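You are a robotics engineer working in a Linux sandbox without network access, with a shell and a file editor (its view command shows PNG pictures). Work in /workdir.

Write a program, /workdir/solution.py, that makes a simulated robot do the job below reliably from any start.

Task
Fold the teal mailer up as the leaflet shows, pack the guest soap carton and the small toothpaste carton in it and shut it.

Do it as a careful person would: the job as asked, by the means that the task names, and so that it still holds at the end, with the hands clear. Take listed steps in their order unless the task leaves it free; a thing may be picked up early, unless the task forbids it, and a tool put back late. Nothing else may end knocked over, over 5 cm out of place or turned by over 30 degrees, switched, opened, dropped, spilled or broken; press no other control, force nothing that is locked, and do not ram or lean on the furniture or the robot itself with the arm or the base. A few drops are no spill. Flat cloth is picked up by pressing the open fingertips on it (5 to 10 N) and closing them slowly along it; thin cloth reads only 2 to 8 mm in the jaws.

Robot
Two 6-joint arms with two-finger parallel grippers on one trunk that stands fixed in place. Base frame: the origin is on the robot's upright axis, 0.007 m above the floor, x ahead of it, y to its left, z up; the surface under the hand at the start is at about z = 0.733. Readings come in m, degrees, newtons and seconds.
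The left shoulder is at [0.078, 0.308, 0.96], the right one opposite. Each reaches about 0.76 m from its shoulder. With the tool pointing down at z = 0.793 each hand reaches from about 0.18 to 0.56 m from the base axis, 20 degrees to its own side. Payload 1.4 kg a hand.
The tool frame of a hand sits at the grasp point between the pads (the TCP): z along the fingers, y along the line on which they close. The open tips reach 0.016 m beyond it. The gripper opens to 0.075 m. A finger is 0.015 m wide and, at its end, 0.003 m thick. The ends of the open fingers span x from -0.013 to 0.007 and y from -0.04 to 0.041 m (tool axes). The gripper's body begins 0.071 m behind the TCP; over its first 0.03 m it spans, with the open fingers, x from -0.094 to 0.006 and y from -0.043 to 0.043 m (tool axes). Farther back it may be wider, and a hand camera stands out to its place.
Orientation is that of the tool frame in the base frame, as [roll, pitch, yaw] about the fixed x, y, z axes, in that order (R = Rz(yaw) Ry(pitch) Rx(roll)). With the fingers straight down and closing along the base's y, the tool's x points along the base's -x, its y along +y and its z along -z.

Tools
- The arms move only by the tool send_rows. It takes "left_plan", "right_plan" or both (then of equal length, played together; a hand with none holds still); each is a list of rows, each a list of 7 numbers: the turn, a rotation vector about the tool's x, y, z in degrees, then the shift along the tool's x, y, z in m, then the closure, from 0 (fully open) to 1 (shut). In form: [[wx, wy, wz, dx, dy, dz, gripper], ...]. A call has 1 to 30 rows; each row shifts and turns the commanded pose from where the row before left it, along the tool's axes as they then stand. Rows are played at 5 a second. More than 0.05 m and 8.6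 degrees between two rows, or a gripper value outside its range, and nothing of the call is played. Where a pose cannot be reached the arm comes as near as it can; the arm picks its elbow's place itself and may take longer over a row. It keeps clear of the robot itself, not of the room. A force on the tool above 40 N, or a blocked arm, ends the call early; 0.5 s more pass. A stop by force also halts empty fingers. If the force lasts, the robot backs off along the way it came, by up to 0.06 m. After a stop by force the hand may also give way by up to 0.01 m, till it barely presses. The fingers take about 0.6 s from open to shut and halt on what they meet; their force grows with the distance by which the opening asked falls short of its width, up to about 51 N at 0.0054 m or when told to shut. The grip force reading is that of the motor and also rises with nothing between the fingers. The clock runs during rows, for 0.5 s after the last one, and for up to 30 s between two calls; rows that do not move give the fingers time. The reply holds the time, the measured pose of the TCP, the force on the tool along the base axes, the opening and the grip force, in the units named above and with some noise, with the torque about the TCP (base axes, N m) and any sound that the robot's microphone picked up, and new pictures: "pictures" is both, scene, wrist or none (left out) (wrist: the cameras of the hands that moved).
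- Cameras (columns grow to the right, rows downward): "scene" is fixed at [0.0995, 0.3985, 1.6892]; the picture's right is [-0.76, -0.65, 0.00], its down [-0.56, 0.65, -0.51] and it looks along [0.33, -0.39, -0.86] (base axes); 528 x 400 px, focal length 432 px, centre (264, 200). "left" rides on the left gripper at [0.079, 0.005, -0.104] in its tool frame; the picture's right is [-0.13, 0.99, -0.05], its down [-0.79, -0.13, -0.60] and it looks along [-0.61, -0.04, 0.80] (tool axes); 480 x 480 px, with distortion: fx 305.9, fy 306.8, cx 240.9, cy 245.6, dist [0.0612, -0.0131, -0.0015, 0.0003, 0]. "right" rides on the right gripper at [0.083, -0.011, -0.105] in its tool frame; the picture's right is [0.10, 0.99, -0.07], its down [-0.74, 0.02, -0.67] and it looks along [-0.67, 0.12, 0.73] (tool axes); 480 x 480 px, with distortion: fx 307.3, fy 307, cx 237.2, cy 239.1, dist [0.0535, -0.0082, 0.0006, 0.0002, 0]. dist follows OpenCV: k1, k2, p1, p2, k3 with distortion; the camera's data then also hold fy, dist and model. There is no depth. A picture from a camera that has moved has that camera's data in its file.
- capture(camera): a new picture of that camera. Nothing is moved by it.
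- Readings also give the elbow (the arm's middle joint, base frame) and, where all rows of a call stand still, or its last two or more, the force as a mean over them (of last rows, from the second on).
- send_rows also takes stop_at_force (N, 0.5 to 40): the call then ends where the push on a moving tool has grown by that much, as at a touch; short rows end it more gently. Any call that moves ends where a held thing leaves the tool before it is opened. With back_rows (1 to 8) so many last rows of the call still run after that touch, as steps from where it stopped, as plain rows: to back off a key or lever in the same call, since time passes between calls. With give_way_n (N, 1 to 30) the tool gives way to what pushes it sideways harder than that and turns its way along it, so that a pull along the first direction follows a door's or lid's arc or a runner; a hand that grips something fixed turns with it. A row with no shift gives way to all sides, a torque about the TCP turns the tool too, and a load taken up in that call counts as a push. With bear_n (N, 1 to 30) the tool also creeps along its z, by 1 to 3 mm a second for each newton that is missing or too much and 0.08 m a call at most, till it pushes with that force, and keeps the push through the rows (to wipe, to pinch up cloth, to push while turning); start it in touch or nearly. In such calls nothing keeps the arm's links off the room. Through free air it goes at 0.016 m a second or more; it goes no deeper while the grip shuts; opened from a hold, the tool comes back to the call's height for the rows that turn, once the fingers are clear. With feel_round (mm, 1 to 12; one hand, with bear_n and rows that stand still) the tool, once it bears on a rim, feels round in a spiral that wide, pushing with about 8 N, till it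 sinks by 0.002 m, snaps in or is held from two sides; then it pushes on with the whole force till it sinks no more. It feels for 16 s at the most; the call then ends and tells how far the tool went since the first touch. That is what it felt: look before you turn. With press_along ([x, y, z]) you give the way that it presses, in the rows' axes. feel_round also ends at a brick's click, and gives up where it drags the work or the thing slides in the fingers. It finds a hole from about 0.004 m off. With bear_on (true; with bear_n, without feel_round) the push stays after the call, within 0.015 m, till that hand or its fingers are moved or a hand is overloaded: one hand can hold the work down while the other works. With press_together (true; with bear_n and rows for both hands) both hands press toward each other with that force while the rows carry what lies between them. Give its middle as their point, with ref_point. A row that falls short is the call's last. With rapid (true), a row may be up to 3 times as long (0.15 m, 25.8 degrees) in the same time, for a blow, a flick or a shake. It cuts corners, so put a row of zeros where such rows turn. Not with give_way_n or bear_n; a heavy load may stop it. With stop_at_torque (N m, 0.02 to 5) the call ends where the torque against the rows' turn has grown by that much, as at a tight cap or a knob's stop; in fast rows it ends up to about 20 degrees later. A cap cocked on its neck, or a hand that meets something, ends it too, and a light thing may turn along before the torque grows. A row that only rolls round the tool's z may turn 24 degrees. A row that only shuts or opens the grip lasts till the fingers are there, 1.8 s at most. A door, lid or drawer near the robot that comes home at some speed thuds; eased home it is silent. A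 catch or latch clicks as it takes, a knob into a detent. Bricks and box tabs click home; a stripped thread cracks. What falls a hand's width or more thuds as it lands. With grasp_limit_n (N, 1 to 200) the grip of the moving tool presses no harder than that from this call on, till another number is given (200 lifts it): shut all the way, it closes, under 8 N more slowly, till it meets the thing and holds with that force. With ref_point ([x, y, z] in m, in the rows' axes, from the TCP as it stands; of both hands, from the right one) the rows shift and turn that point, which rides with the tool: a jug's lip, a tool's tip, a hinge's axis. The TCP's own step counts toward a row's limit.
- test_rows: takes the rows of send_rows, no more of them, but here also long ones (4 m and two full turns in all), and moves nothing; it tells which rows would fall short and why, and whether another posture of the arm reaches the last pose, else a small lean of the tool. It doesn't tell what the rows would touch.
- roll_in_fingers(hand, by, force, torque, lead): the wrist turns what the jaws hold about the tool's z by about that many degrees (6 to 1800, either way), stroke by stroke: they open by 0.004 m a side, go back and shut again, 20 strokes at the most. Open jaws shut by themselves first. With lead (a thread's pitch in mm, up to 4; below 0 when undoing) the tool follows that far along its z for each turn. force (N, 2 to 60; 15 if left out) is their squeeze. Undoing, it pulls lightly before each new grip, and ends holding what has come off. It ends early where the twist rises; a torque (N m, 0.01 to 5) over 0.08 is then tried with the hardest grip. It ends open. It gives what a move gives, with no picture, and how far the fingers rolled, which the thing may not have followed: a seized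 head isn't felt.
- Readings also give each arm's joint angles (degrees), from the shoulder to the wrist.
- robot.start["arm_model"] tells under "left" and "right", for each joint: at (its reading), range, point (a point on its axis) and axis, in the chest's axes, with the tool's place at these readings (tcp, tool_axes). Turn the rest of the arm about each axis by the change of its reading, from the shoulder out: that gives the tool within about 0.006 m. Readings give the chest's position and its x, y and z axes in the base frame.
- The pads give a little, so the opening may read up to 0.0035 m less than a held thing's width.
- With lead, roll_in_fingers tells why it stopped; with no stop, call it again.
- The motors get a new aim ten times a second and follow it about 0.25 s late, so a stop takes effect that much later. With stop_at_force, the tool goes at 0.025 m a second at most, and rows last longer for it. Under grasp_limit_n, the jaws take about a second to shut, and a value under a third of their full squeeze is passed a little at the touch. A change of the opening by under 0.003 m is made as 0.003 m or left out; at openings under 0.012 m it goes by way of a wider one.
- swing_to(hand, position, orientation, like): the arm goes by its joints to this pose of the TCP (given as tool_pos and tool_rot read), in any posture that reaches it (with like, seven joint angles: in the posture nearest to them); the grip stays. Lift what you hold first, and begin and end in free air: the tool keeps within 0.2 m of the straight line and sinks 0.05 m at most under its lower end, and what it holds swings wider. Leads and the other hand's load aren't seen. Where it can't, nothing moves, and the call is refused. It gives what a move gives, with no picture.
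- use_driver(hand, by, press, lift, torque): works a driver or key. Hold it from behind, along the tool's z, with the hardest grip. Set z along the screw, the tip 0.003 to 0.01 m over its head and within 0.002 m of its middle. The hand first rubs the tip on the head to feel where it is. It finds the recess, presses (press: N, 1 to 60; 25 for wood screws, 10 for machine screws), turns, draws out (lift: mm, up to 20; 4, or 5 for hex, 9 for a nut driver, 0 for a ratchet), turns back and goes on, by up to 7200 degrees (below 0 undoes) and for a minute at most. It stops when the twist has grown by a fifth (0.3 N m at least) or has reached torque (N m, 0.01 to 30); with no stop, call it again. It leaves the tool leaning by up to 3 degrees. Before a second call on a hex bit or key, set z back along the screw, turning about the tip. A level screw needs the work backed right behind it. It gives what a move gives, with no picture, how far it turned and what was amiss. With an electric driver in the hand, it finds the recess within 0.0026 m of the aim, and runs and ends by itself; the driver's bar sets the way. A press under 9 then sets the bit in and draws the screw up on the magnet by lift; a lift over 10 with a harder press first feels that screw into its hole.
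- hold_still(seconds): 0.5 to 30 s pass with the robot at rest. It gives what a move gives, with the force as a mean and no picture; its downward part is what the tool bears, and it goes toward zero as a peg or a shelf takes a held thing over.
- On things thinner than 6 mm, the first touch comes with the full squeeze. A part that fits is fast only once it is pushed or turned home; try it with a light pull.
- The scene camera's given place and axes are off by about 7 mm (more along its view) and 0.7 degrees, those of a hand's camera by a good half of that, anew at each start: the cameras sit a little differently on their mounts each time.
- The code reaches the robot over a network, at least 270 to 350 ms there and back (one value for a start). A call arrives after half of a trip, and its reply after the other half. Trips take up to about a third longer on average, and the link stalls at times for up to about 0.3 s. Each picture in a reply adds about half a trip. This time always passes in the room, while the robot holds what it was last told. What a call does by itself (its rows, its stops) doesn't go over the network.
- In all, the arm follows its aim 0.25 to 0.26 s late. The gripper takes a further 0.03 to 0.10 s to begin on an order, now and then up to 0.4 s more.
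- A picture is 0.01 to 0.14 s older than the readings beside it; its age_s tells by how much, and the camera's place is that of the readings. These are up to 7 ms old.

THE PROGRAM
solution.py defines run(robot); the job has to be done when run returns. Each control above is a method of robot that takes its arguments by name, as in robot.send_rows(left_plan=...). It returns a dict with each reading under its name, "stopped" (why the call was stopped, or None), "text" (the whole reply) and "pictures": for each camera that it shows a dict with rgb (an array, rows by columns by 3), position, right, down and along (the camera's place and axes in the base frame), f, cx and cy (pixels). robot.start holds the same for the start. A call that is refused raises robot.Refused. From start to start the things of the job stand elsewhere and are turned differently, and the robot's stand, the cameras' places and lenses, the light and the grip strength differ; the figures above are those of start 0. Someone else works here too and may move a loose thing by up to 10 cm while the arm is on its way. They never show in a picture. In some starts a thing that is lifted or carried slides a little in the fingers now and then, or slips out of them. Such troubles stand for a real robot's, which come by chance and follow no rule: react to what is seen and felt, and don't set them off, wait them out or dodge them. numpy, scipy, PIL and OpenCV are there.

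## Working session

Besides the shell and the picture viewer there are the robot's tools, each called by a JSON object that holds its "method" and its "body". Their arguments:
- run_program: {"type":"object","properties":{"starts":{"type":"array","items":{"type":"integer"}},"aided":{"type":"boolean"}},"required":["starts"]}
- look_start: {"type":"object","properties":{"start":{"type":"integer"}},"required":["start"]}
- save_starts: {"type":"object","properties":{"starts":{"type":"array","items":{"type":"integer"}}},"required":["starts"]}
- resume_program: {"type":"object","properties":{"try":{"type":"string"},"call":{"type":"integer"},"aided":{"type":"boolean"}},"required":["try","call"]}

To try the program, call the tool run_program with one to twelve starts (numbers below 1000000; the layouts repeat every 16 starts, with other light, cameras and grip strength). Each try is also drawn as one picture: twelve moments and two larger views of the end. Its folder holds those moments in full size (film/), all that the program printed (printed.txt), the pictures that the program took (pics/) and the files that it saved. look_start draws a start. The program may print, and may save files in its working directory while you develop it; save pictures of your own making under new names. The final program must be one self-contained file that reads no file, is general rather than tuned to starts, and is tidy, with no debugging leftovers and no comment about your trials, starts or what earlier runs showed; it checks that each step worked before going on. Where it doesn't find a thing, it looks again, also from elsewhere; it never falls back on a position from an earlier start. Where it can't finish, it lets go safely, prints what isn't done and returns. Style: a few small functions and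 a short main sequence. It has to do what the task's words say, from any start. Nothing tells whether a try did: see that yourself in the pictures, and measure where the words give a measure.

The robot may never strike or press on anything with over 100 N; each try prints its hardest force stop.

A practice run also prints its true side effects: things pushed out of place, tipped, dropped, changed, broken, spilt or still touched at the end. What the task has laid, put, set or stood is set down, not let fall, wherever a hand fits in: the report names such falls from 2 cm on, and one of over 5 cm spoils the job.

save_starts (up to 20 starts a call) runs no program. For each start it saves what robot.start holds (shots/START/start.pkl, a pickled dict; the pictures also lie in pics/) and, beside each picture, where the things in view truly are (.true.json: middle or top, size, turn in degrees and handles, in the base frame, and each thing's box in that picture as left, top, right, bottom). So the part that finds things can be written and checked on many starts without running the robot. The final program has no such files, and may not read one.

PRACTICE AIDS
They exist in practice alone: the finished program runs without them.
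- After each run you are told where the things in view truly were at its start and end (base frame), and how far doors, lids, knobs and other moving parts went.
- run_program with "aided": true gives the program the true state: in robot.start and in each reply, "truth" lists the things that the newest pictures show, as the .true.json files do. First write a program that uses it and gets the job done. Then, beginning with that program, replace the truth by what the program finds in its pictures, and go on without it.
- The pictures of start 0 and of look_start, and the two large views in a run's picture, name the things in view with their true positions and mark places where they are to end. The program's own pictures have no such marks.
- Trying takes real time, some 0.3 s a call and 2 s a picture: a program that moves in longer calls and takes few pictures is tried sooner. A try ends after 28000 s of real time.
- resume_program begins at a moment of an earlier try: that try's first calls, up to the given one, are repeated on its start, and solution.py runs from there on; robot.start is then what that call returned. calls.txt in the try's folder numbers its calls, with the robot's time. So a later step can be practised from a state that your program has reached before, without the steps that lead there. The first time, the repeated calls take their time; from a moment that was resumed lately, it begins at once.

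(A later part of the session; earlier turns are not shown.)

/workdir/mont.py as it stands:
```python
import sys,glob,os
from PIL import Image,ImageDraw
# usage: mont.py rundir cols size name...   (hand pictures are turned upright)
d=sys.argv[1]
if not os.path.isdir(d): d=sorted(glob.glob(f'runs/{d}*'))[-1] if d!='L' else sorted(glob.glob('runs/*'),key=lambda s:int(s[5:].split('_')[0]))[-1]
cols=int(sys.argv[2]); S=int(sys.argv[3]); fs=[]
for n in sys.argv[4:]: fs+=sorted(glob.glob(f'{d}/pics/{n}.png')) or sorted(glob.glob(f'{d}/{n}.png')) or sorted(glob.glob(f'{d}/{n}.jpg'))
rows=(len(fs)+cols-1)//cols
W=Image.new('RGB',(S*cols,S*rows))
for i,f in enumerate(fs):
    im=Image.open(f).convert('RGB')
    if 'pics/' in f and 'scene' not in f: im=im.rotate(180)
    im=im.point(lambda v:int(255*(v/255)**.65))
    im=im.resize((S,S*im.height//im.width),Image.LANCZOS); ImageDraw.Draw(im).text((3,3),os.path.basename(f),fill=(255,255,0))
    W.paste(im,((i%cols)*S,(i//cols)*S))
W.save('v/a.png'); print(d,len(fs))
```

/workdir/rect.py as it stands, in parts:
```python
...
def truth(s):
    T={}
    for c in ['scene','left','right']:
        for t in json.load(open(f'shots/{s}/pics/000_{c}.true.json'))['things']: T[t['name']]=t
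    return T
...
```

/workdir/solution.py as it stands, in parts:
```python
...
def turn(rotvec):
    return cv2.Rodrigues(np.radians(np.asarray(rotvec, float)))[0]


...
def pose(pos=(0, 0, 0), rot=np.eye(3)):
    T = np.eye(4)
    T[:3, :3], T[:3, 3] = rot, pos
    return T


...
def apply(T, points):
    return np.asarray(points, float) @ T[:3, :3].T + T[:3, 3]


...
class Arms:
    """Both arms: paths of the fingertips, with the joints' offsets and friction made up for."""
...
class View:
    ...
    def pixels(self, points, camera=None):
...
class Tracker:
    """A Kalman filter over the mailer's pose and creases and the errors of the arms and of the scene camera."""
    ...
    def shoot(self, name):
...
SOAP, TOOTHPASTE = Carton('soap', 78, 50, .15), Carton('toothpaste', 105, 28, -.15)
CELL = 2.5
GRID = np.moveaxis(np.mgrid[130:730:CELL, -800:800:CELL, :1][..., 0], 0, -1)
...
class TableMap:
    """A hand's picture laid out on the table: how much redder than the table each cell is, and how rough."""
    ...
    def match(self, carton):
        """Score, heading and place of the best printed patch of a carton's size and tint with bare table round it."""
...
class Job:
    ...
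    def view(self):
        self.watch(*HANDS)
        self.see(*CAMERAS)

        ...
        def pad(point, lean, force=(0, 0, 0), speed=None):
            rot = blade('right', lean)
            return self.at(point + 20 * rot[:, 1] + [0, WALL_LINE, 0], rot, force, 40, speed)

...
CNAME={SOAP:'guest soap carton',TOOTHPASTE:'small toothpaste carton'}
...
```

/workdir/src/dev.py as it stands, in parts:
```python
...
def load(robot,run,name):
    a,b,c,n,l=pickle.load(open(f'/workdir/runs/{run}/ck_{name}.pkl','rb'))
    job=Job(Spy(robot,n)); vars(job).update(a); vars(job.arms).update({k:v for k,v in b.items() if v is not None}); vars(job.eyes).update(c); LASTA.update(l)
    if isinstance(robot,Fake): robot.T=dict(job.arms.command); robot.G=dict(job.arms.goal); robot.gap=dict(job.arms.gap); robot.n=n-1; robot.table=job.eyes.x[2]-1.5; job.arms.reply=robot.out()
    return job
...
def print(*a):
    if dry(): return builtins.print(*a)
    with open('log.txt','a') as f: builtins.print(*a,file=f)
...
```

{"method": "run_program", "body": {"starts": [0,1,2,3,5,6,8,9], "aided": true}}

```text
start 0: the program ran to its end; ended at 683 s after 341 calls; force stops 0; side effects: gift box lid is still touched; gift box left dust is still touched; picture: runs/073_start0/film.png
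truly, at the start (base frame, m): teal mailer middle [0.444, -0.121, 0.735], turned -132.0 degrees; guest soap carton middle [0.484, 0.201, 0.742], turned -151.0 degrees; teal mailer inside top [0.447, -0.124, 0.736], turned -132.0 degrees; small toothpaste carton middle [0.358, -0.4, 0.743], turned -116.0 degrees; teal mailer right wall top middle [0.338, -0.241, 0.735], turned to 0.0 degrees (shut 90.0, open 0.0); teal mailer right inner wall middle [0.316, -0.266, 0.735], turned to 0.0 degrees (shut 90.0, open 0.0); teal mailer right outer wall middle [0.362, -0.214, 0.735], turned to -0.0 degrees (shut 90.0, open 0.0); teal mailer right back ear middle [0.433, -0.264, 0.735], turned to 0.0 degrees (shut 90.0, open 0.0); teal mailer right front ear middle [0.303, -0.149, 0.735], turned to -0.0 degrees (shut 90.0, open 0.0); teal mailer right lid wing middle [0.506, -0.316, 0.735], turned to 0.0 degrees (shut 90.0, open 0.0); teal mailer back wall middle [0.51, -0.179, 0.735], turned to -0.0 degrees (shut 90.0, open 0.0); teal mailer front wall middle [0.379, -0.063, 0.735], turned to 0.0 degrees (shut 90.0, open 0.0); teal mailer lid middle [0.575, -0.237, 0.735], turned to -0.0 degrees (shut 90.0, open 0.0); teal mailer left back ear middle [0.586, -0.092, 0.735], turned to 0.0 degrees (shut 90.0, open 0.0); teal mailer left outer wall middle [0.527, -0.027, 0.735], turned to -0.0 degrees (shut 90.0, open 0.0); teal mailer tuck flap middle [0.637, -0.291, 0.735], turned to -0.0 degrees (shut 90.0, open 0.0)
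truly, at the end (base frame, m): teal mailer middle [0.426, -0.005, 0.735], turned -84.0 degrees; guest soap carton middle [0.454, -0.025, 0.745], turned -87.0 degrees; teal mailer inside top [0.43, -0.005, 0.736], turned -84.0 degrees; small toothpaste carton middle [0.406, 0.007, 0.746], turned -84.0 degrees; teal mailer left lid wing middle [0.467, 0.105, 0.853], turned to 1.0 degrees (shut 90.0, open 0.0); teal mailer left wall top middle [0.416, 0.084, 0.798], turned to 80.7 degrees (shut 90.0, open 0.0); teal mailer lid middle [0.479, 0.001, 0.853], turned to 4.2 degrees (shut 90.0, open 0.0); teal mailer left back ear middle [0.447, 0.088, 0.765], turned to 89.5 degrees (shut 90.0, open 0.0); teal mailer left inner wall middle [0.416, 0.081, 0.768], turned to 98.6 degrees (shut 90.0, open 0.0); teal mailer left outer wall middle [0.415, 0.088, 0.767], turned to 89.6 degrees (shut 90.0, open 0.0); teal mailer back wall middle [0.482, 0.001, 0.767], turned to 89.3 degrees (shut 90.0, open 0.0); teal mailer tuck flap middle [0.474, 0.0, 0.935], turned to 0.4 degrees (shut 90.0, open 0.0); teal mailer right wall top middle [0.436, -0.095, 0.798], turned to 83.5 degrees (shut 90.0, open 0.0); teal mailer right lid wing middle [0.492, -0.104, 0.853], turned to -1.4 degrees (shut 90.0, open 0.0); teal mailer right outer wall middle [0.436, -0.098, 0.767], turned to 89.6 degrees (shut 90.0, open 0.0); teal mailer right inner wall middle [0.435, -0.091, 0.768], turned to 95.8 degrees (shut 90.0, open 0.0)
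truly, parts that move: teal mailer right wall top turns from 90 (shut) to 0 (open) degrees: 0 at the start, 0 to 98.9 on the way, 83.5 at the end; teal mailer right inner wall turns from 90 (shut) to 0 (open) degrees: 0 at the start, 0 to 110.9 on the way, 95.8 at the end; teal mailer right outer wall turns from 90 (shut) to 0 (open) degrees: -0 at the start, -0 to 90.4 on the way, 89.6 at the end; teal mailer right back ear turns from 90 (shut) to 0 (open) degrees: 0 at the start, -14.4 to 153.1 on the way, 89.5 at the end; teal mailer right front ear turns from 90 (shut) to 0 (open) degrees: -0 at the start, -22.3 to 161.6 on the way, 89.5 at the end; teal mailer right lid wing turns from 90 (shut) to 0 (open) degrees: 0 at the start, -1.5 to 0.1 on the way, -1.4 at the end; teal mailer back wall turns from 90 (shut) to 0 (open) degrees: -0 at the start, -0 to 143.1 on the way, 89.3 at the end; teal mailer front wall turns from 90 (shut) to 0 (open) degrees: 0 at the start, 0 to 146 on the way, 89 at the end
EXC Trouble('the right hand cannot reach [ 470. -150.  931.] [  -2.   45.   74.   86.  -75. -119.]') [('steps', 1525), ('fold_lid', 1233), ('break_flap', 1167), ('_dev_move', 1479), ('move', 218)]

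start 1: the program ran to its end; ended at 162 s after 68 calls; force stops 0; side effects: none; picture: runs/073_start1/film.png
truly, at the start (base frame, m): teal mailer middle [0.503, 0.091, 0.741], turned -8.0 degrees; guest soap carton middle [0.384, 0.393, 0.75], turned 153.0 degrees; teal mailer inside top [0.504, 0.095, 0.743], turned -8.0 degrees; small toothpaste carton middle [0.527, -0.141, 0.751], turned 20.0 degrees; teal mailer left lid wing middle [0.425, 0.28, 0.741], turned to 0.0 degrees (shut 90.0, open 0.0); teal mailer tuck flap middle [0.541, 0.346, 0.741], turned to -0.0 degrees (shut 90.0, open 0.0); teal mailer left back ear middle [0.402, 0.194, 0.741], turned to 0.0 degrees (shut 90.0, open 0.0); teal mailer lid middle [0.529, 0.264, 0.741], turned to -0.0 degrees (shut 90.0, open 0.0)
truly, at the end (base frame, m): teal mailer middle [0.503, 0.091, 0.741], turned -8.0 degrees; guest soap carton middle [0.364, 0.477, 0.767], turned 129.0 degrees; teal mailer inside top [0.504, 0.095, 0.743], turned -8.0 degrees; small toothpaste carton middle [0.527, -0.141, 0.751], turned 20.0 degrees; teal mailer left lid wing middle [0.425, 0.28, 0.741], turned to 0.0 degrees (shut 90.0, open 0.0); teal mailer left back ear middle [0.402, 0.194, 0.741], turned to 0.0 degrees (shut 90.0, open 0.0); teal mailer tuck flap middle [0.541, 0.346, 0.741], turned to -0.0 degrees (shut 90.0, open 0.0); teal mailer lid middle [0.529, 0.264, 0.741], turned to -0.0 degrees (shut 90.0, open 0.0); teal mailer left inner wall middle [0.311, 0.12, 0.741], turned to 0.0 degrees (shut 90.0, open 0.0); teal mailer left wall top middle [0.345, 0.115, 0.741], turned to 0.0 degrees (shut 90.0, open 0.0); teal mailer back wall middle [0.516, 0.179, 0.741], turned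 to -0.0 degrees (shut 90.0, open 0.0); teal mailer left outer wall middle [0.38, 0.11, 0.741], turned to -0.0 degrees (shut 90.0, open 0.0); teal mailer right lid wing middle [0.633, 0.249, 0.741], turned to 0.0 degrees (shut 90.0, open 0.0); teal mailer left front ear middle [0.377, 0.023, 0.741], turned to -0.0 degrees (shut 90.0, open 0.0); teal mailer right back ear middle [0.63, 0.16, 0.741], turned to 0.0 degrees (shut 90.0, open 0.0)
truly, parts that move: teal mailer left lid wing turns from 90 (shut) to 0 (open) degrees: 0 at the start, 0 to 0 on the way, 0 at the end; teal mailer tuck flap turns from 90 (shut) to 0 (open) degrees: -0 at the start, -0 to -0 on the way, -0 at the end; teal mailer left back ear turns from 90 (shut) to 0 (open) degrees: 0 at the start, 0 to 0 on the way, 0 at the end; teal mailer lid turns from 90 (shut) to 0 (open) degrees: -0 at the start, -0 to -0 on the way, -0 at the end; teal mailer left inner wall turns from 90 (shut) to 0 (open) degrees: 0 at the start, 0 to 0 on the way, 0 at the end; teal mailer left wall top turns from 90 (shut) to 0 (open) degrees: 0 at the start, 0 to 0 on the way, 0 at the end; teal mailer back wall turns from 90 (shut) to 0 (open) degrees: -0 at the start, -0 to -0 on the way, -0 at the end; teal mailer left outer wall turns from 90 (shut) to 0 (open) degrees: -0 at the start, -0 to -0 on the way, -0 at the end
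EXC Trouble('the soap cannot be picked up') [('steps', 1525), ('make_room', 849), ('pick', 820)]

start 2: the program ran to its end; ended at 351 s after 141 calls; force stops 0; side effects: none; picture: runs/073_start2/film.png
truly, at the start (base frame, m): teal mailer middle [0.47, -0.225, 0.75], turned -137.0 degrees; guest soap carton middle [0.525, 0.029, 0.758], turned 96.0 degrees; teal mailer inside top [0.473, -0.227, 0.751], turned -137.0 degrees; small toothpaste carton middle [0.374, -0.641, 0.759], turned -125.0 degrees; teal mailer right front ear middle [0.327, -0.241, 0.75], turned to -0.0 degrees (shut 90.0, open 0.0); teal mailer right inner wall middle [0.329, -0.358, 0.75], turned to 0.0 degrees (shut 90.0, open 0.0); teal mailer right wall top middle [0.354, -0.334, 0.75], turned to 0.0 degrees (shut 90.0, open 0.0); teal mailer right outer wall middle [0.379, -0.31, 0.75], turned to -0.0 degrees (shut 90.0, open 0.0); teal mailer front wall middle [0.41, -0.161, 0.75], turned to 0.0 degrees (shut 90.0, open 0.0); teal mailer right back ear middle [0.446, -0.366, 0.75], turned to 0.0 degrees (shut 90.0, open 0.0); teal mailer back wall middle [0.531, -0.289, 0.75], turned to -0.0 degrees (shut 90.0, open 0.0); teal mailer right lid wing middle [0.514, -0.424, 0.75], turned to 0.0 degrees (shut 90.0, open 0.0); teal mailer left front ear middle [0.494, -0.083, 0.75], turned to -0.0 degrees (shut 90.0, open 0.0); teal mailer lid middle [0.59, -0.351, 0.75], turned to -0.0 degrees (shut 90.0, open 0.0); teal mailer left outer wall middle [0.561, -0.139, 0.75], turned to -0.0 degrees (shut 90.0, open 0.0); teal mailer left back ear middle [0.613, -0.209, 0.75], turned to 0.0 degrees (shut 90.0, open 0.0)
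truly, at the end (base frame, m): teal mailer middle [0.47, -0.225, 0.75], turned -137.0 degrees; guest soap carton middle [0.479, 0.413, 0.758], turned 91.0 degrees; teal mailer inside top [0.473, -0.227, 0.751], turned -137.0 degrees; small toothpaste carton middle [0.374, -0.641, 0.759], turned -125.0 degrees; teal mailer right inner wall middle [0.329, -0.358, 0.75], turned to 0.0 degrees (shut 90.0, open 0.0); teal mailer right wall top middle [0.354, -0.334, 0.75], turned to 0.0 degrees (shut 90.0, open 0.0); teal mailer right outer wall middle [0.379, -0.31, 0.75], turned to -0.0 degrees (shut 90.0, open 0.0); teal mailer right back ear middle [0.446, -0.366, 0.75], turned to 0.0 degrees (shut 90.0, open 0.0); teal mailer right front ear middle [0.327, -0.241, 0.75], turned to -0.0 degrees (shut 90.0, open 0.0); teal mailer right lid wing middle [0.514, -0.424, 0.75], turned to 0.0 degrees (shut 90.0, open 0.0); teal mailer back wall middle [0.531, -0.289, 0.75], turned to -0.0 degrees (shut 90.0, open 0.0); teal mailer front wall middle [0.41, -0.161, 0.75], turned to 0.0 degrees (shut 90.0, open 0.0); teal mailer lid middle [0.59, -0.351, 0.75], turned to -0.0 degrees (shut 90.0, open 0.0); teal mailer tuck flap middle [0.647, -0.411, 0.75], turned to -0.0 degrees (shut 90.0, open 0.0); teal mailer left back ear middle [0.613, -0.209, 0.75], turned to 0.0 degrees (shut 90.0, open 0.0); teal mailer left outer wall middle [0.561, -0.139, 0.75], turned to -0.0 degrees (shut 90.0, open 0.0)
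truly, parts that move: teal mailer right front ear turns from 90 (shut) to 0 (open) degrees: -0 at the start, -0 to -0 on the way, -0 at the end; teal mailer right inner wall turns from 90 (shut) to 0 (open) degrees: 0 at the start, 0 to 0 on the way, 0 at the end; teal mailer right wall top turns from 90 (shut) to 0 (open) degrees: 0 at the start, 0 to 0 on the way, 0 at the end; teal mailer right outer wall turns from 90 (shut) to 0 (open) degrees: -0 at the start, -0 to -0 on the way, -0 at the end; teal mailer front wall turns from 90 (shut) to 0 (open) degrees: 0 at the start, 0 to 0 on the way, 0 at the end; teal mailer right back ear turns from 90 (shut) to 0 (open) degrees: 0 at the start, 0 to 0 on the way, 0 at the end; teal mailer back wall turns from 90 (shut) to 0 (open) degrees: -0 at the start, -0 to -0 on the way, -0 at the end; teal mailer right lid wing turns from 90 (shut) to 0 (open) degrees: 0 at the start, 0 to 0 on the way, 0 at the end
EXC Trouble('the toothpaste cannot be picked up') [('steps', 1525), ('make_room', 849), ('pick', 820)]

start 3: the program ran to its end; ended at 213 s after 96 calls; force stops 0; side effects: none; picture: runs/073_start3/film.png
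truly, at the start (base frame, m): teal mailer middle [0.33, 0.088, 0.741], turned -35.0 degrees; guest soap carton middle [0.341, 0.377, 0.749], turned 134.0 degrees; teal mailer inside top [0.332, 0.092, 0.742], turned -35.0 degrees; small toothpaste carton middle [0.429, -0.298, 0.749], turned -176.0 degrees; teal mailer back wall middle [0.38, 0.161, 0.741], turned to -0.0 degrees (shut 90.0, open 0.0); teal mailer left back ear middle [0.285, 0.225, 0.741], turned to 0.0 degrees (shut 90.0, open 0.0); teal mailer lid middle [0.43, 0.232, 0.741], turned to -0.0 degrees (shut 90.0, open 0.0); teal mailer left lid wing middle [0.343, 0.292, 0.741], turned to 0.0 degrees (shut 90.0, open 0.0); teal mailer left outer wall middle [0.227, 0.16, 0.741], turned to -0.0 degrees (shut 90.0, open 0.0); teal mailer front wall middle [0.28, 0.017, 0.741], turned to 0.0 degrees (shut 90.0, open 0.0); teal mailer left wall top middle [0.199, 0.18, 0.741], turned to 0.0 degrees (shut 90.0, open 0.0); teal mailer right back ear middle [0.474, 0.094, 0.741], turned to 0.0 degrees (shut 90.0, open 0.0); teal mailer right front ear middle [0.375, -0.048, 0.741], turned to -0.0 degrees (shut 90.0, open 0.0); teal mailer tuck flap middle [0.477, 0.3, 0.741], turned to -0.0 degrees (shut 90.0, open 0.0); teal mailer right lid wing middle [0.516, 0.172, 0.741], turned to 0.0 degrees (shut 90.0, open 0.0); teal mailer left inner wall middle [0.171, 0.199, 0.741], turned to 0.0 degrees (shut 90.0, open 0.0)
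truly, at the end (base frame, m): teal mailer middle [0.345, -0.039, 0.747], turned -7.0 degrees; guest soap carton middle [0.426, 0.417, 0.749], turned 86.0 degrees; teal mailer inside top [0.345, -0.035, 0.748], turned -7.0 degrees; small toothpaste carton middle [0.403, -0.397, 0.749], turned -90.0 degrees; teal mailer front wall middle [0.334, -0.123, 0.766], turned to 21.0 degrees (shut 90.0, open 0.0); teal mailer tuck flap middle [0.378, 0.215, 0.741], turned to 0.0 degrees (shut 90.0, open 0.0); teal mailer left lid wing middle [0.263, 0.147, 0.741], turned to 0.1 degrees (shut 90.0, open 0.0); teal mailer lid middle [0.367, 0.133, 0.741], turned to -0.1 degrees (shut 90.0, open 0.0); teal mailer left front ear middle [0.22, -0.107, 0.766], turned to 0.0 degrees (shut 90.0, open 0.0); teal mailer right front ear middle [0.448, -0.137, 0.766], turned to 0.0 degrees (shut 90.0, open 0.0); teal mailer back wall middle [0.356, 0.048, 0.741], turned to 5.8 degrees (shut 90.0, open 0.0); teal mailer left back ear middle [0.242, 0.061, 0.741], turned to 0.0 degrees (shut 90.0, open 0.0); teal mailer right lid wing middle [0.472, 0.12, 0.741], turned to 0.1 degrees (shut 90.0, open 0.0); teal mailer left outer wall middle [0.221, -0.023, 0.747], turned to 0.7 degrees (shut 90.0, open 0.0); teal mailer right outer wall middle [0.469, -0.056, 0.747], turned to 0.6 degrees (shut 90.0, open 0.0); teal mailer left wall top middle [0.186, -0.019, 0.747], turned to -0.9 degrees (shut 90.0, open 0.0)
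truly, parts that move: teal mailer back wall turns from 90 (shut) to 0 (open) degrees: -0 at the start, -0 to 5.8 on the way, 5.8 at the end; teal mailer left back ear turns from 90 (shut) to 0 (open) degrees: 0 at the start, 0 to 0 on the way, 0 at the end; teal mailer lid turns from 90 (shut) to 0 (open) degrees: -0 at the start, -0.1 to 0.3 on the way, -0.1 at the end; teal mailer left lid wing turns from 90 (shut) to 0 (open) degrees: 0 at the start, 0 to 0.1 on the way, 0.1 at the end; teal mailer left outer wall turns from 90 (shut) to 0 (open) degrees: -0 at the start, -0 to 1 on the way, 0.7 at the end; teal mailer front wall turns from 90 (shut) to 0 (open) degrees: 0 at the start, -0.5 to 28.1 on the way, 21 at the end; teal mailer left wall top turns from 90 (shut) to 0 (open) degrees: 0 at the start, -1.2 to 0 on the way, -0.9 at the end; teal mailer right back ear turns from 90 (shut) to 0 (open) degrees: 0 at the start, 0 to 0 on the way, 0 at the end
EXC Trouble('the mailer is not to be seen as it should be') [('steps', 1525), ('fold_walls', 962), ('view', 732), ('see', 721)]

start 5: the program ran to its end; ended at 962 s after 432 calls; force stops 0; side effects: gift box lid is still touched; gift box left dust is still touched; picture: runs/073_start5/film.png
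truly, at the start (base frame, m): teal mailer middle [0.334, 0.016, 0.749], turned -96.0 degrees; guest soap carton middle [0.343, 0.321, 0.758], turned -84.0 degrees; teal mailer inside top [0.338, 0.016, 0.751], turned -96.0 degrees; small toothpaste carton middle [0.341, -0.29, 0.758], turned -168.0 degrees; teal mailer left wall top middle [0.35, 0.175, 0.749], turned to 0.0 degrees (shut 90.0, open 0.0); teal mailer right wall top middle [0.319, -0.143, 0.749], turned to 0.0 degrees (shut 90.0, open 0.0); teal mailer left inner wall middle [0.353, 0.21, 0.749], turned to 0.0 degrees (shut 90.0, open 0.0); teal mailer right outer wall middle [0.322, -0.108, 0.749], turned to -0.0 degrees (shut 90.0, open 0.0); teal mailer left outer wall middle [0.346, 0.141, 0.749], turned to -0.0 degrees (shut 90.0, open 0.0); teal mailer right inner wall middle [0.316, -0.177, 0.749], turned to 0.0 degrees (shut 90.0, open 0.0); teal mailer right front ear middle [0.237, -0.09, 0.749], turned to -0.0 degrees (shut 90.0, open 0.0); teal mailer left back ear middle [0.432, 0.122, 0.749], turned to 0.0 degrees (shut 90.0, open 0.0); teal mailer left front ear middle [0.259, 0.139, 0.749], turned to -0.0 degrees (shut 90.0, open 0.0); teal mailer right back ear middle [0.41, -0.106, 0.749], turned to 0.0 degrees (shut 90.0, open 0.0); teal mailer front wall middle [0.247, 0.025, 0.749], turned to 0.0 degrees (shut 90.0, open 0.0); teal mailer back wall middle [0.422, 0.008, 0.749], turned to -0.0 degrees (shut 90.0, open 0.0)
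truly, at the end (base frame, m): teal mailer middle [0.412, -0.018, 0.749], turned -87.0 degrees; guest soap carton middle [0.442, -0.037, 0.761], turned 93.0 degrees; teal mailer inside top [0.416, -0.018, 0.751], turned -87.0 degrees; small toothpaste carton middle [0.393, -0.026, 0.761], turned -87.0 degrees; teal mailer left lid wing middle [0.465, 0.09, 0.868], turned to -0.2 degrees (shut 90.0, open 0.0); teal mailer lid middle [0.47, -0.015, 0.867], turned to -0.9 degrees (shut 90.0, open 0.0); teal mailer left wall top middle [0.408, 0.072, 0.813], turned to 80.7 degrees (shut 90.0, open 0.0); teal mailer left back ear middle [0.439, 0.074, 0.78], turned to 89.5 degrees (shut 90.0, open 0.0); teal mailer left inner wall middle [0.408, 0.069, 0.782], turned to 98.5 degrees (shut 90.0, open 0.0); teal mailer left outer wall middle [0.407, 0.076, 0.781], turned to 89.6 degrees (shut 90.0, open 0.0); teal mailer tuck flap middle [0.471, -0.015, 0.95], turned to 0.8 degrees (shut 90.0, open 0.0); teal mailer back wall middle [0.469, -0.015, 0.781], turned to 89.7 degrees (shut 90.0, open 0.0); teal mailer right wall top middle [0.417, -0.108, 0.813], turned to 83.3 degrees (shut 90.0, open 0.0); teal mailer right lid wing middle [0.476, -0.12, 0.868], turned to -1.4 degrees (shut 90.0, open 0.0); teal mailer right outer wall middle [0.417, -0.111, 0.781], turned to 89.6 degrees (shut 90.0, open 0.0); teal mailer right inner wall middle [0.417, -0.104, 0.782], turned to 96.0 degrees (shut 90.0, open 0.0)
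truly, parts that move: teal mailer left wall top turns from 90 (shut) to 0 (open) degrees: 0 at the start, -0.1 to 99.2 on the way, 80.7 at the end; teal mailer right wall top turns from 90 (shut) to 0 (open) degrees: 0 at the start, 0 to 98.6 on the way, 83.3 at the end; teal mailer left inner wall turns from 90 (shut) to 0 (open) degrees: 0 at the start, 0 to 110.2 on the way, 98.5 at the end; teal mailer right outer wall turns from 90 (shut) to 0 (open) degrees: -0 at the start, -0 to 90.4 on the way, 89.6 at the end; teal mailer left outer wall turns from 90 (shut) to 0 (open) degrees: -0 at the start, -0 to 90.4 on the way, 89.6 at the end; teal mailer right inner wall turns from 90 (shut) to 0 (open) degrees: 0 at the start, 0 to 106.1 on the way, 96 at the end; teal mailer right front ear turns from 90 (shut) to 0 (open) degrees: -0 at the start, -13.7 to 164.8 on the way, 89.5 at the end; teal mailer left back ear turns from 90 (shut) to 0 (open) degrees: 0 at the start, -12.5 to 156.3 on the way, 89.5 at the end
EXC Trouble('the right hand cannot reach [ 470. -142.  947.] [  -1.   45.   70.   89.  -75. -114.]') [('steps', 1525), ('fold_lid', 1233), ('break_flap', 1167), ('_dev_move', 1479), ('move', 218)]

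start 6: the program ran to its end; ended at 583 s after 289 calls; force stops 0; side effects: gift box left side is still touched; gift box left front ear is still touched; picture: runs/073_start6/film.png
truly, at the start (base frame, m): teal mailer middle [0.465, -0.096, 0.745], turned -54.0 degrees; guest soap carton middle [0.391, 0.38, 0.753], turned -115.0 degrees; teal mailer inside top [0.468, -0.094, 0.747], turned -54.0 degrees; small toothpaste carton middle [0.417, -0.317, 0.754], turned 51.0 degrees; teal mailer left inner wall middle [0.352, 0.062, 0.745], turned to 0.0 degrees (shut 90.0, open 0.0); teal mailer left wall top middle [0.372, 0.034, 0.745], turned to 0.0 degrees (shut 90.0, open 0.0); teal mailer left outer wall middle [0.392, 0.005, 0.745], turned to -0.0 degrees (shut 90.0, open 0.0); teal mailer front wall middle [0.394, -0.147, 0.745], turned to 0.0 degrees (shut 90.0, open 0.0); teal mailer left front ear middle [0.328, -0.053, 0.745], turned to -0.0 degrees (shut 90.0, open 0.0); teal mailer left back ear middle [0.468, 0.048, 0.745], turned to 0.0 degrees (shut 90.0, open 0.0); teal mailer right front ear middle [0.462, -0.24, 0.745], turned to -0.0 degrees (shut 90.0, open 0.0); teal mailer left lid wing middle [0.546, 0.091, 0.745], turned to 0.0 degrees (shut 90.0, open 0.0); teal mailer back wall middle [0.537, -0.045, 0.745], turned to -0.0 degrees (shut 90.0, open 0.0); teal mailer right outer wall middle [0.538, -0.198, 0.745], turned to -0.0 degrees (shut 90.0, open 0.0); teal mailer right wall top middle [0.558, -0.226, 0.745], turned to 0.0 degrees (shut 90.0, open 0.0); teal mailer lid middle [0.607, 0.006, 0.745], turned to -0.0 degrees (shut 90.0, open 0.0)
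truly, at the end (base frame, m): teal mailer middle [0.421, -0.003, 0.745], turned -90.0 degrees; guest soap carton middle [0.491, 0.401, 0.753], turned 90.0 degrees; teal mailer right front ear middle [0.388, -0.093, 0.776], turned to 89.3 degrees (shut 90.0, open 0.0); teal mailer left outer wall middle [0.422, 0.122, 0.745], turned to -0.0 degrees (shut 90.0, open 0.0); teal mailer right outer wall middle [0.42, -0.128, 0.746], turned to 0.0 degrees (shut 90.0, open 0.0); teal mailer right back ear middle [0.458, -0.096, 0.78], turned to 84.7 degrees (shut 90.0, open 0.0); teal mailer left front ear middle [0.381, 0.069, 0.776], turned to 135.7 degrees (shut 90.0, open 0.0); teal mailer left back ear middle [0.475, 0.11, 0.777], turned to 21.5 degrees (shut 90.0, open 0.0); teal mailer left wall top middle [0.422, 0.157, 0.746], turned to 0.1 degrees (shut 90.0, open 0.0); teal mailer right wall top middle [0.42, -0.163, 0.746], turned to 0.0 degrees (shut 90.0, open 0.0); teal mailer left inner wall middle [0.422, 0.191, 0.746], turned to 0.1 degrees (shut 90.0, open 0.0); teal mailer front wall middle [0.363, -0.003, 0.777], turned to 88.5 degrees (shut 90.0, open 0.0); teal mailer right inner wall middle [0.419, -0.197, 0.746], turned to 0.0 degrees (shut 90.0, open 0.0); teal mailer back wall middle [0.483, -0.004, 0.777], turned to 78.9 degrees (shut 90.0, open 0.0); teal mailer left lid wing middle [0.502, 0.101, 0.861], turned to -0.5 degrees (shut 90.0, open 0.0); teal mailer right lid wing middle [0.5, -0.109, 0.861], turned to -0.2 degrees (shut 90.0, open 0.0)
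truly, parts that move: teal mailer left inner wall turns from 90 (shut) to 0 (open) degrees: 0 at the start, 0 to 0.1 on the way, 0.1 at the end; teal mailer left wall top turns from 90 (shut) to 0 (open) degrees: 0 at the start, 0 to 0.1 on the way, 0.1 at the end; teal mailer left outer wall turns from 90 (shut) to 0 (open) degrees: -0 at the start, -0 to 1.9 on the way, -0 at the end; teal mailer front wall turns from 90 (shut) to 0 (open) degrees: 0 at the start, 0 to 146 on the way, 88.5 at the end; teal mailer left front ear turns from 90 (shut) to 0 (open) degrees: -0 at the start, -22.1 to 165.1 on the way, 135.7 at the end; teal mailer left back ear turns from 90 (shut) to 0 (open) degrees: 0 at the start, -13.7 to 45.9 on the way, 21.5 at the end; teal mailer right front ear turns from 90 (shut) to 0 (open) degrees: -0 at the start, -22.1 to 163.8 on the way, 89.3 at the end; teal mailer left lid wing turns from 90 (shut) to 0 (open) degrees: 0 at the start, -4 to 1.2 on the way, -0.5 at the end
EXC Trouble('the tabs of the right wall do not go into their slots') [('steps', 1525), ('fold_sides', 1143), ('fold_side', 1134), ('_dev_tabs', 1521), ('seat_tabs', 1124)]

start 8: the program ran to its end; ended at 219 s after 94 calls; force stops 0; side effects: gift box is still touched; gift box front is still touched; picture: runs/073_start8/film.png
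truly, at the start (base frame, m): teal mailer middle [0.43, 0.011, 0.748], turned -99.0 degrees; guest soap carton middle [0.453, 0.277, 0.756], turned 74.0 degrees; teal mailer inside top [0.434, 0.01, 0.75], turned -99.0 degrees; small toothpaste carton middle [0.395, -0.333, 0.756], turned -123.0 degrees; teal mailer right front ear middle [0.326, -0.089, 0.748], turned to -0.0 degrees (shut 90.0, open 0.0); teal mailer front wall middle [0.343, 0.024, 0.748], turned to 0.0 degrees (shut 90.0, open 0.0); teal mailer right outer wall middle [0.41, -0.113, 0.748], turned to -0.0 degrees (shut 90.0, open 0.0); teal mailer right wall top middle [0.404, -0.147, 0.748], turned to 0.0 degrees (shut 90.0, open 0.0); teal mailer right inner wall middle [0.399, -0.181, 0.748], turned to 0.0 degrees (shut 90.0, open 0.0); teal mailer right back ear middle [0.497, -0.117, 0.748], turned to 0.0 degrees (shut 90.0, open 0.0); teal mailer left front ear middle [0.362, 0.138, 0.748], turned to -0.0 degrees (shut 90.0, open 0.0); teal mailer back wall middle [0.517, -0.003, 0.748], turned to -0.0 degrees (shut 90.0, open 0.0); teal mailer left inner wall middle [0.46, 0.202, 0.748], turned to 0.0 degrees (shut 90.0, open 0.0); teal mailer left outer wall middle [0.449, 0.134, 0.748], turned to -0.0 degrees (shut 90.0, open 0.0); teal mailer left wall top middle [0.455, 0.168, 0.748], turned to 0.0 degrees (shut 90.0, open 0.0); teal mailer right lid wing middle [0.586, -0.121, 0.748], turned to 0.0 degrees (shut 90.0, open 0.0)
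truly, at the end (base frame, m): teal mailer middle [0.401, -0.034, 0.748], turned -11.0 degrees; guest soap carton middle [0.458, 0.401, 0.756], turned -91.0 degrees; teal mailer inside top [0.402, -0.03, 0.75], turned -11.0 degrees; small toothpaste carton middle [0.462, -0.387, 0.756], turned -90.0 degrees; teal mailer front wall middle [0.395, -0.064, 0.765], turned to 147.1 degrees (shut 90.0, open 0.0); teal mailer back wall middle [0.418, 0.05, 0.761], turned to 23.9 degrees (shut 90.0, open 0.0); teal mailer left front ear middle [0.284, -0.049, 0.775], turned to -27.9 degrees (shut 90.0, open 0.0); teal mailer left outer wall middle [0.279, -0.01, 0.748], turned to -0.0 degrees (shut 90.0, open 0.0); teal mailer left back ear middle [0.305, 0.071, 0.761], turned to 0.1 degrees (shut 90.0, open 0.0); teal mailer left wall top middle [0.245, -0.003, 0.748], turned to 0.1 degrees (shut 90.0, open 0.0); teal mailer lid middle [0.433, 0.127, 0.796], turned to 0.1 degrees (shut 90.0, open 0.0); teal mailer right back ear middle [0.531, 0.026, 0.761], turned to 0.1 degrees (shut 90.0, open 0.0); teal mailer right outer wall middle [0.524, -0.059, 0.748], turned to -0.0 degrees (shut 90.0, open 0.0); teal mailer left lid wing middle [0.33, 0.148, 0.796], turned to 0.1 degrees (shut 90.0, open 0.0); teal mailer left inner wall middle [0.211, 0.004, 0.748], turned to 0.0 degrees (shut 90.0, open 0.0); teal mailer right wall top middle [0.558, -0.065, 0.748], turned to 0.0 degrees (shut 90.0, open 0.0)
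truly, parts that move: teal mailer right front ear turns from 90 (shut) to 0 (open) degrees: -0 at the start, -25.9 to -0 on the way, -25.9 at the end; teal mailer front wall turns from 90 (shut) to 0 (open) degrees: 0 at the start, 0 to 147.1 on the way, 147.1 at the end; teal mailer right outer wall turns from 90 (shut) to 0 (open) degrees: -0 at the start, -0 to 2 on the way, -0 at the end; teal mailer right wall top turns from 90 (shut) to 0 (open) degrees: 0 at the start, 0 to 0 on the way, 0 at the end; teal mailer right inner wall turns from 90 (shut) to 0 (open) degrees: 0 at the start, 0 to 0 on the way, 0 at the end; teal mailer right back ear turns from 90 (shut) to 0 (open) degrees: 0 at the start, 0 to 0.1 on the way, 0.1 at the end; teal mailer left front ear turns from 90 (shut) to 0 (open) degrees: -0 at the start, -27.9 to -0 on the way, -27.9 at the end; teal mailer back wall turns from 90 (shut) to 0 (open) degrees: -0 at the start, -0 to 56.1 on the way, 23.9 at the end
EXC Trouble('the left hand cannot reach [470. 267. 900.] [ 6. 54. 45. 90. 29. 20.]') [('steps', 1525), ('fold_walls', 969), ('_dev_move', 1479), ('move', 218)]

start 9: the program ran to its end; ended at 673 s after 335 calls; force stops 0; side effects: gift box lid is still touched; gift box left dust is still touched; picture: runs/073_start9/film.png
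truly, at the start (base frame, m): teal mailer middle [0.424, -0.105, 0.736], turned -57.0 degrees; guest soap carton middle [0.49, 0.276, 0.745], turned -65.0 degrees; teal mailer inside top [0.428, -0.103, 0.738], turned -57.0 degrees; small toothpaste carton middle [0.415, -0.422, 0.746], turned -22.0 degrees; teal mailer right front ear middle [0.415, -0.248, 0.736], turned to -0.0 degrees (shut 90.0, open 0.0)
truly, at the end (base frame, m): teal mailer middle [0.407, 0.007, 0.737], turned -82.0 degrees; guest soap carton middle [0.437, -0.007, 0.748], turned 98.0 degrees; small toothpaste carton middle [0.385, 0.015, 0.749], turned 95.0 degrees; teal mailer left lid wing middle [0.45, 0.119, 0.855], turned to -0.4 degrees (shut 90.0, open 0.0); teal mailer left wall top middle [0.395, 0.096, 0.8], turned to 81.6 degrees (shut 90.0, open 0.0); teal mailer lid middle [0.464, 0.015, 0.854], turned to -1.2 degrees (shut 90.0, open 0.0); teal mailer left back ear middle [0.426, 0.1, 0.767], turned to 89.5 degrees (shut 90.0, open 0.0); teal mailer left inner wall middle [0.395, 0.092, 0.77], turned to 97.7 degrees (shut 90.0, open 0.0); teal mailer left outer wall middle [0.394, 0.099, 0.768], turned to 89.6 degrees (shut 90.0, open 0.0); teal mailer back wall middle [0.463, 0.014, 0.768], turned to 90.1 degrees (shut 90.0, open 0.0); teal mailer tuck flap middle [0.465, 0.015, 0.937], turned to 0.7 degrees (shut 90.0, open 0.0); teal mailer right wall top middle [0.419, -0.083, 0.8], turned to 82.5 degrees (shut 90.0, open 0.0); teal mailer right lid wing middle [0.479, -0.09, 0.855], turned to -1.3 degrees (shut 90.0, open 0.0); teal mailer front wall middle [0.351, -0.001, 0.768], turned to 89.3 degrees (shut 90.0, open 0.0); teal mailer right outer wall middle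 [0.42, -0.086, 0.768], turned to 89.6 degrees (shut 90.0, open 0.0); teal mailer right inner wall middle [0.419, -0.079, 0.769], turned to 96.8 degrees (shut 90.0, open 0.0)
truly, parts that move: teal mailer right front ear turns from 90 (shut) to 0 (open) degrees: -0 at the start, -25.8 to 163.8 on the way, 89.5 at the end; teal mailer front wall turns from 90 (shut) to 0 (open) degrees: 0 at the start, 0 to 147.3 on the way, 89.3 at the end; teal mailer right inner wall turns from 90 (shut) to 0 (open) degrees: 0 at the start, 0 to 109.2 on the way, 96.8 at the end; teal mailer right wall top turns from 90 (shut) to 0 (open) degrees: 0 at the start, 0 to 99.1 on the way, 82.5 at the end; teal mailer right outer wall turns from 90 (shut) to 0 (open) degrees: -0 at the start, -0 to 90.4 on the way, 89.6 at the end; teal mailer right back ear turns from 90 (shut) to 0 (open) degrees: 0 at the start, -17 to 152.1 on the way, 89.5 at the end; teal mailer left front ear turns from 90 (shut) to 0 (open) degrees: -0 at the start, -25.8 to 163.3 on the way, 89.5 at the end; teal mailer left inner wall turns from 90 (shut) to 0 (open) degrees: 0 at the start, 0 to 106.7 on the way, 97.7 at the end
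EXC Trouble('the right hand cannot reach [ 480. -125.  933.] [   1.   50.   63.   91.  -75. -115.]') [('steps', 1525), ('fold_lid', 1233), ('break_flap', 1167), ('_dev_move', 1479), ('move', 218)]
```

```bash
cd /workdir
cut -c1-150 runs/073_start1/trace.txt | sed -n 1,40p; cut -c1-150 runs/073_start1/log.txt | grep -v look | head -20; python3 -c "
import pickle;d=pickle.load(open('shots/0/start.pkl','rb'));m=d['arm_model']['right'];print([j['range'] for j in m['joints']] if 'joints' in m else m.keys())"
```

```text
1 survey X=503 Y=91 Z=741 px=527 py=-141 pyaw=20 pz=751 sx=384 sy=393 syaw=153 sz=750 yaw=-8
3 stand_back l-385,-73,189 F-1,-0,1 w75 r387,-74,189 F0,-0,1 w75
6 survey l-139,-150,158 F-1,0,0 w75 r230,-104,160 F1,1,1 w75
9 survey l-134,-100,90 F-0,-0,1 w75 r204,-50,91 F0,-0,0 w75
12 survey l-112,-118,71 F0,-0,-0 w75 r188,-74,71 F-0,-0,-0 w75
15 stand_back l-101,-192,195 F0,0,-1 w0 r335,-130,194 F-0,0,-0 w0
18 stand_back l-144,-196,193 F1,0,-1 w0 r377,-123,193 F-1,-0,-0 w0
21 stand_back l-233,-212,190 F0,0,0 w0 r468,-113,189 F-1,0,1 w0
24 stand_back l-271,-215,191 F0,0,-0 w0 r505,-108,191 F-1,1,1 w0
27 pick l-301,-210,59 F1,1,1 w75 sx=372 sy=478 syaw=150
29 pick l-335,-233,60 F0,1,0 w75
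31 pick l-312,-208,59 F0,0,2 w75
33 pick l-353,-191,19 F0,2,-8 w75
34 pick l-356,-189,19 F1,2,-9 w0
35 pick l-356,-188,22 F0,2,-9 w75
36 pick l-359,-185,56 F1,1,-2 w75
37 pick l-305,-194,59 F-0,-0,2 w75
39 pick l-367,-230,60 F0,0,1 w75
40 pick l-371,-231,60 F1,0,1 w75
42 pick l-360,-188,4 F1,0,0 w75 stilt=90 sx=382 sy=498 syaw=139 sz=767
43 pick l-359,-187,3 F1,0,1 w20 sx=365 sy=478
44 pick l-359,-187,3 F1,0,1 w75
45 pick l-359,-187,56 F1,0,-1 w75
46 pick l-388,-234,60 F1,1,2 w75
48 pick l-351,-183,5 F1,0,-0 w75
49 pick l-351,-183,3 F1,0,1 w20 syaw=129
50 pick l-351,-182,3 F1,0,1 w74
51 pick l-353,-181,57 F1,0,-1 w74
52 pick l-389,-223,60 F1,1,2 w74
54 stand_back l-103,-192,190 F0,0,1 w0 r335,-132,191 F-0,1,2 w0
57 stand_back l-145,-195,193 F1,0,-1 w0 r376,-123,192 F-0,-0,0 w0
60 stand_back l-234,-212,190 F1,1,0 w0 r467,-114,190 F-1,1,1 w0
63 stand_back l-272,-216,192 F1,0,-1 w0 r505,-109,191 F-1,1,1 w0
== ck 1 call 14
[26] soap 0.95[-4  0]2 0.13x 0.54[ 18 -18]82 0.53x 0.87[-9 -8]2 0.16x 0.96[-4  0]-3 0.53x
[26] tooth 0.39x 0.49x 0.23x 0.10x 0.34x 0.44x 0.35x 0.67[-22 -16]0
[28] soap 0.84[-10   2]60
[30] soap 0.95[-17   0]-80
[32] soap 0.75[-4 -8]-80
[34] NOT HELD soap 0.0
[38] soap 0.84[ -6 -13]0
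[41] soap 0.98[-8 -6]-10
[43] NOT HELD soap 20.1
[47] soap 0.50[  5 -13]-10
[49] NOT HELD soap 20.1
[53] soap 0.38[  4 -12]-14
[65] soap 0.28[ 11 -47]71 0.13x 0.31x 0.53x 0.46[-32  30]-34 0.15x 0.86[4 0]1 0.55x
[65] tooth 0.26x 0.47x 0.23x 0.09x 0.21x 0.43x 0.30x 0.65[-24 -19]5
EXC Trouble('the soap cannot be picked up') [('steps', 1525), ('make_room', 849), ('pick', 820)]
dict_keys(['at', 'range', 'point', 'axis', 'slides', 'tcp', 'tool_axes'])
```

```bash
cd /workdir && python3 -c "
import pickle;d=pickle.load(open('shots/0/start.pkl','rb'));m=d['arm_model']['right'];print(m['range'])"; ls runs/073_start1/pics | grep png | tr '\n' ' '; python3 mont.py runs/073_start1 4 300 '02[58]_left' '03[028]_left' '041_left' '047_left' '026_right'; ls t*.py
```

```text
[[-148.0, 173.0], [-88.0, 118.0], [0.0, 0.0], [2.0, 175.0], [-88.0, 88.0], [2.0, 178.0], [-118.0, 118.0]]
000_left.png 000_right.png 000_scene.png 004_scene.png 005_scene.png 007_left.png 008_right.png 011_left.png 012_right.png 015_left.png 016_right.png 018_left.png 019_right.png 023_left.png 024_right.png 026_left.png 027_right.png 030_left.png 031_right.png 034_left.png 037_left.png 039_left.png 048_left.png 052_left.png 060_left.png 068_left.png 071_left.png 072_right.png 074_left.png 076_right.png 078_left.png 079_right.png 082_left.png 083_right.png 084_scene.png 085_left.png 086_right.png runs/073_start1 1
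t1.py
t10.py
t11.py
t12.py
t13.py
t14.py
t15.py
t2.py
t20.py
t3.py
t4.py
t5.py
t6.py
t7.py
t7b.py
t8.py
t9.py
```

View /workdir/v/a.png

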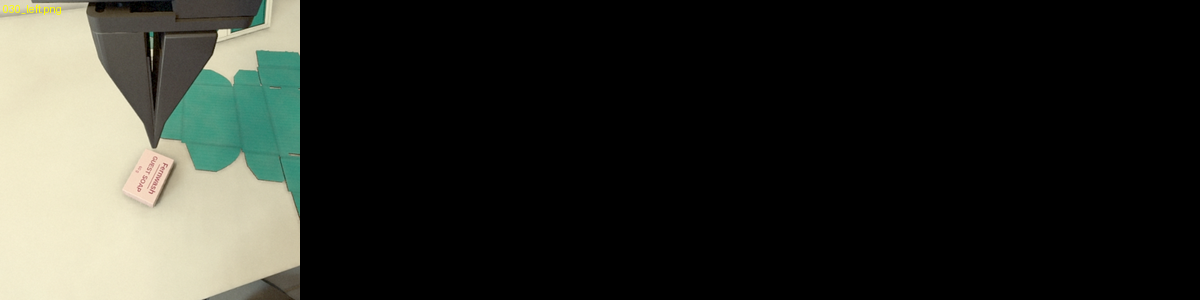

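```bash
cd /workdir && cat > remap.py <<'EOF'
from solution import *
import solution as S
P=builtins.print
def remap(f):
    x,mount,hand,reply,last=pickle.load(open(f,'rb'))
    R=type('R',(),{'start':reply,'capture':lambda s,camera:last})()
    e=Tracker(Arms(R)); e.x=x; e.mount=mount
    m=TableMap(e,hand); m.truth={t['name']:t for t in last['truth']}; m.view=e.shoot(hand); m.eyes=e; m.hand=hand
    return m
def panel(m,carton,S_=300):
    b=m.match(carton); t=m.truth.get(CNAME[carton]); im=np.uint8(m.view.rgb).copy()
    def rect(h,x,y,z): return apply(pose([x,y,z],turn([0,0,h])),np.array([(1,1,0),(1,-1,0),(-1,-1,0),(-1,1,0)])*[carton.length/2,carton.width/2,0])
    cv2.polylines(im,[np.int32(m.view.pixels(rect(*b[1:4],m.level+19)))],True,(255,0,0),1)
    im=cv2.resize(im[::-1,::-1],(S_,S_),interpolation=cv2.INTER_AREA)
    c=np.array(t['centre'][:2])*1000 if t else np.array(b[2:4]); i,j=np.int32((c-GRID[0,0,:2])/CELL)
    r=np.clip(m.redness[1]/carton.redness,-1,1); v=np.uint8(np.dstack([128+127*r,128+80*m.rough,128-127*r])*(.35+.65*m.known[...,None]))
    v=np.pad(v,((50,50),(50,50),(0,0)))[i:i+100,j:j+100][::-1,::-1]
    return np.vstack([im,cv2.resize(v,(S_,S_),interpolation=cv2.INTER_NEAREST)]),b,t
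if __name__=='__main__':
    out=[]
    for a in sys.argv[2:]:
        run,n=a.split(':'); p,b,t=panel(remap(f'runs/{run}/map{int(n):04d}.pkl'),{'s':SOAP,'t':TOOTHPASTE}[sys.argv[1]],260); out.append(p); P(a,np.round(b,2),t and (t['centre'],t['yaw']))
    cv2.imwrite('v/a.png',np.hstack(out)[...,::-1])
EOF
python3 remap.py s 073_start1:28 073_start1:30 073_start1:32 073_start1:38 073_start1:41
```

```text
073_start1:28 [  0.8  30.  362.5 480. ] ([0.372, 0.478, 0.75], 150.0)
073_start1:30 [  0.9  70.  355.  477.5] ([0.372, 0.478, 0.75], 150.0)
073_start1:32 [  0.8  70.  367.5 470. ] ([0.372, 0.478, 0.75], 150.0)
073_start1:38 [  0.8 -30.  367.5 465. ] ([0.373, 0.478, 0.75], 150.0)
073_start1:41 [  1.  -40.  365.  472.5] ([0.373, 0.478, 0.75], 150.0)
```

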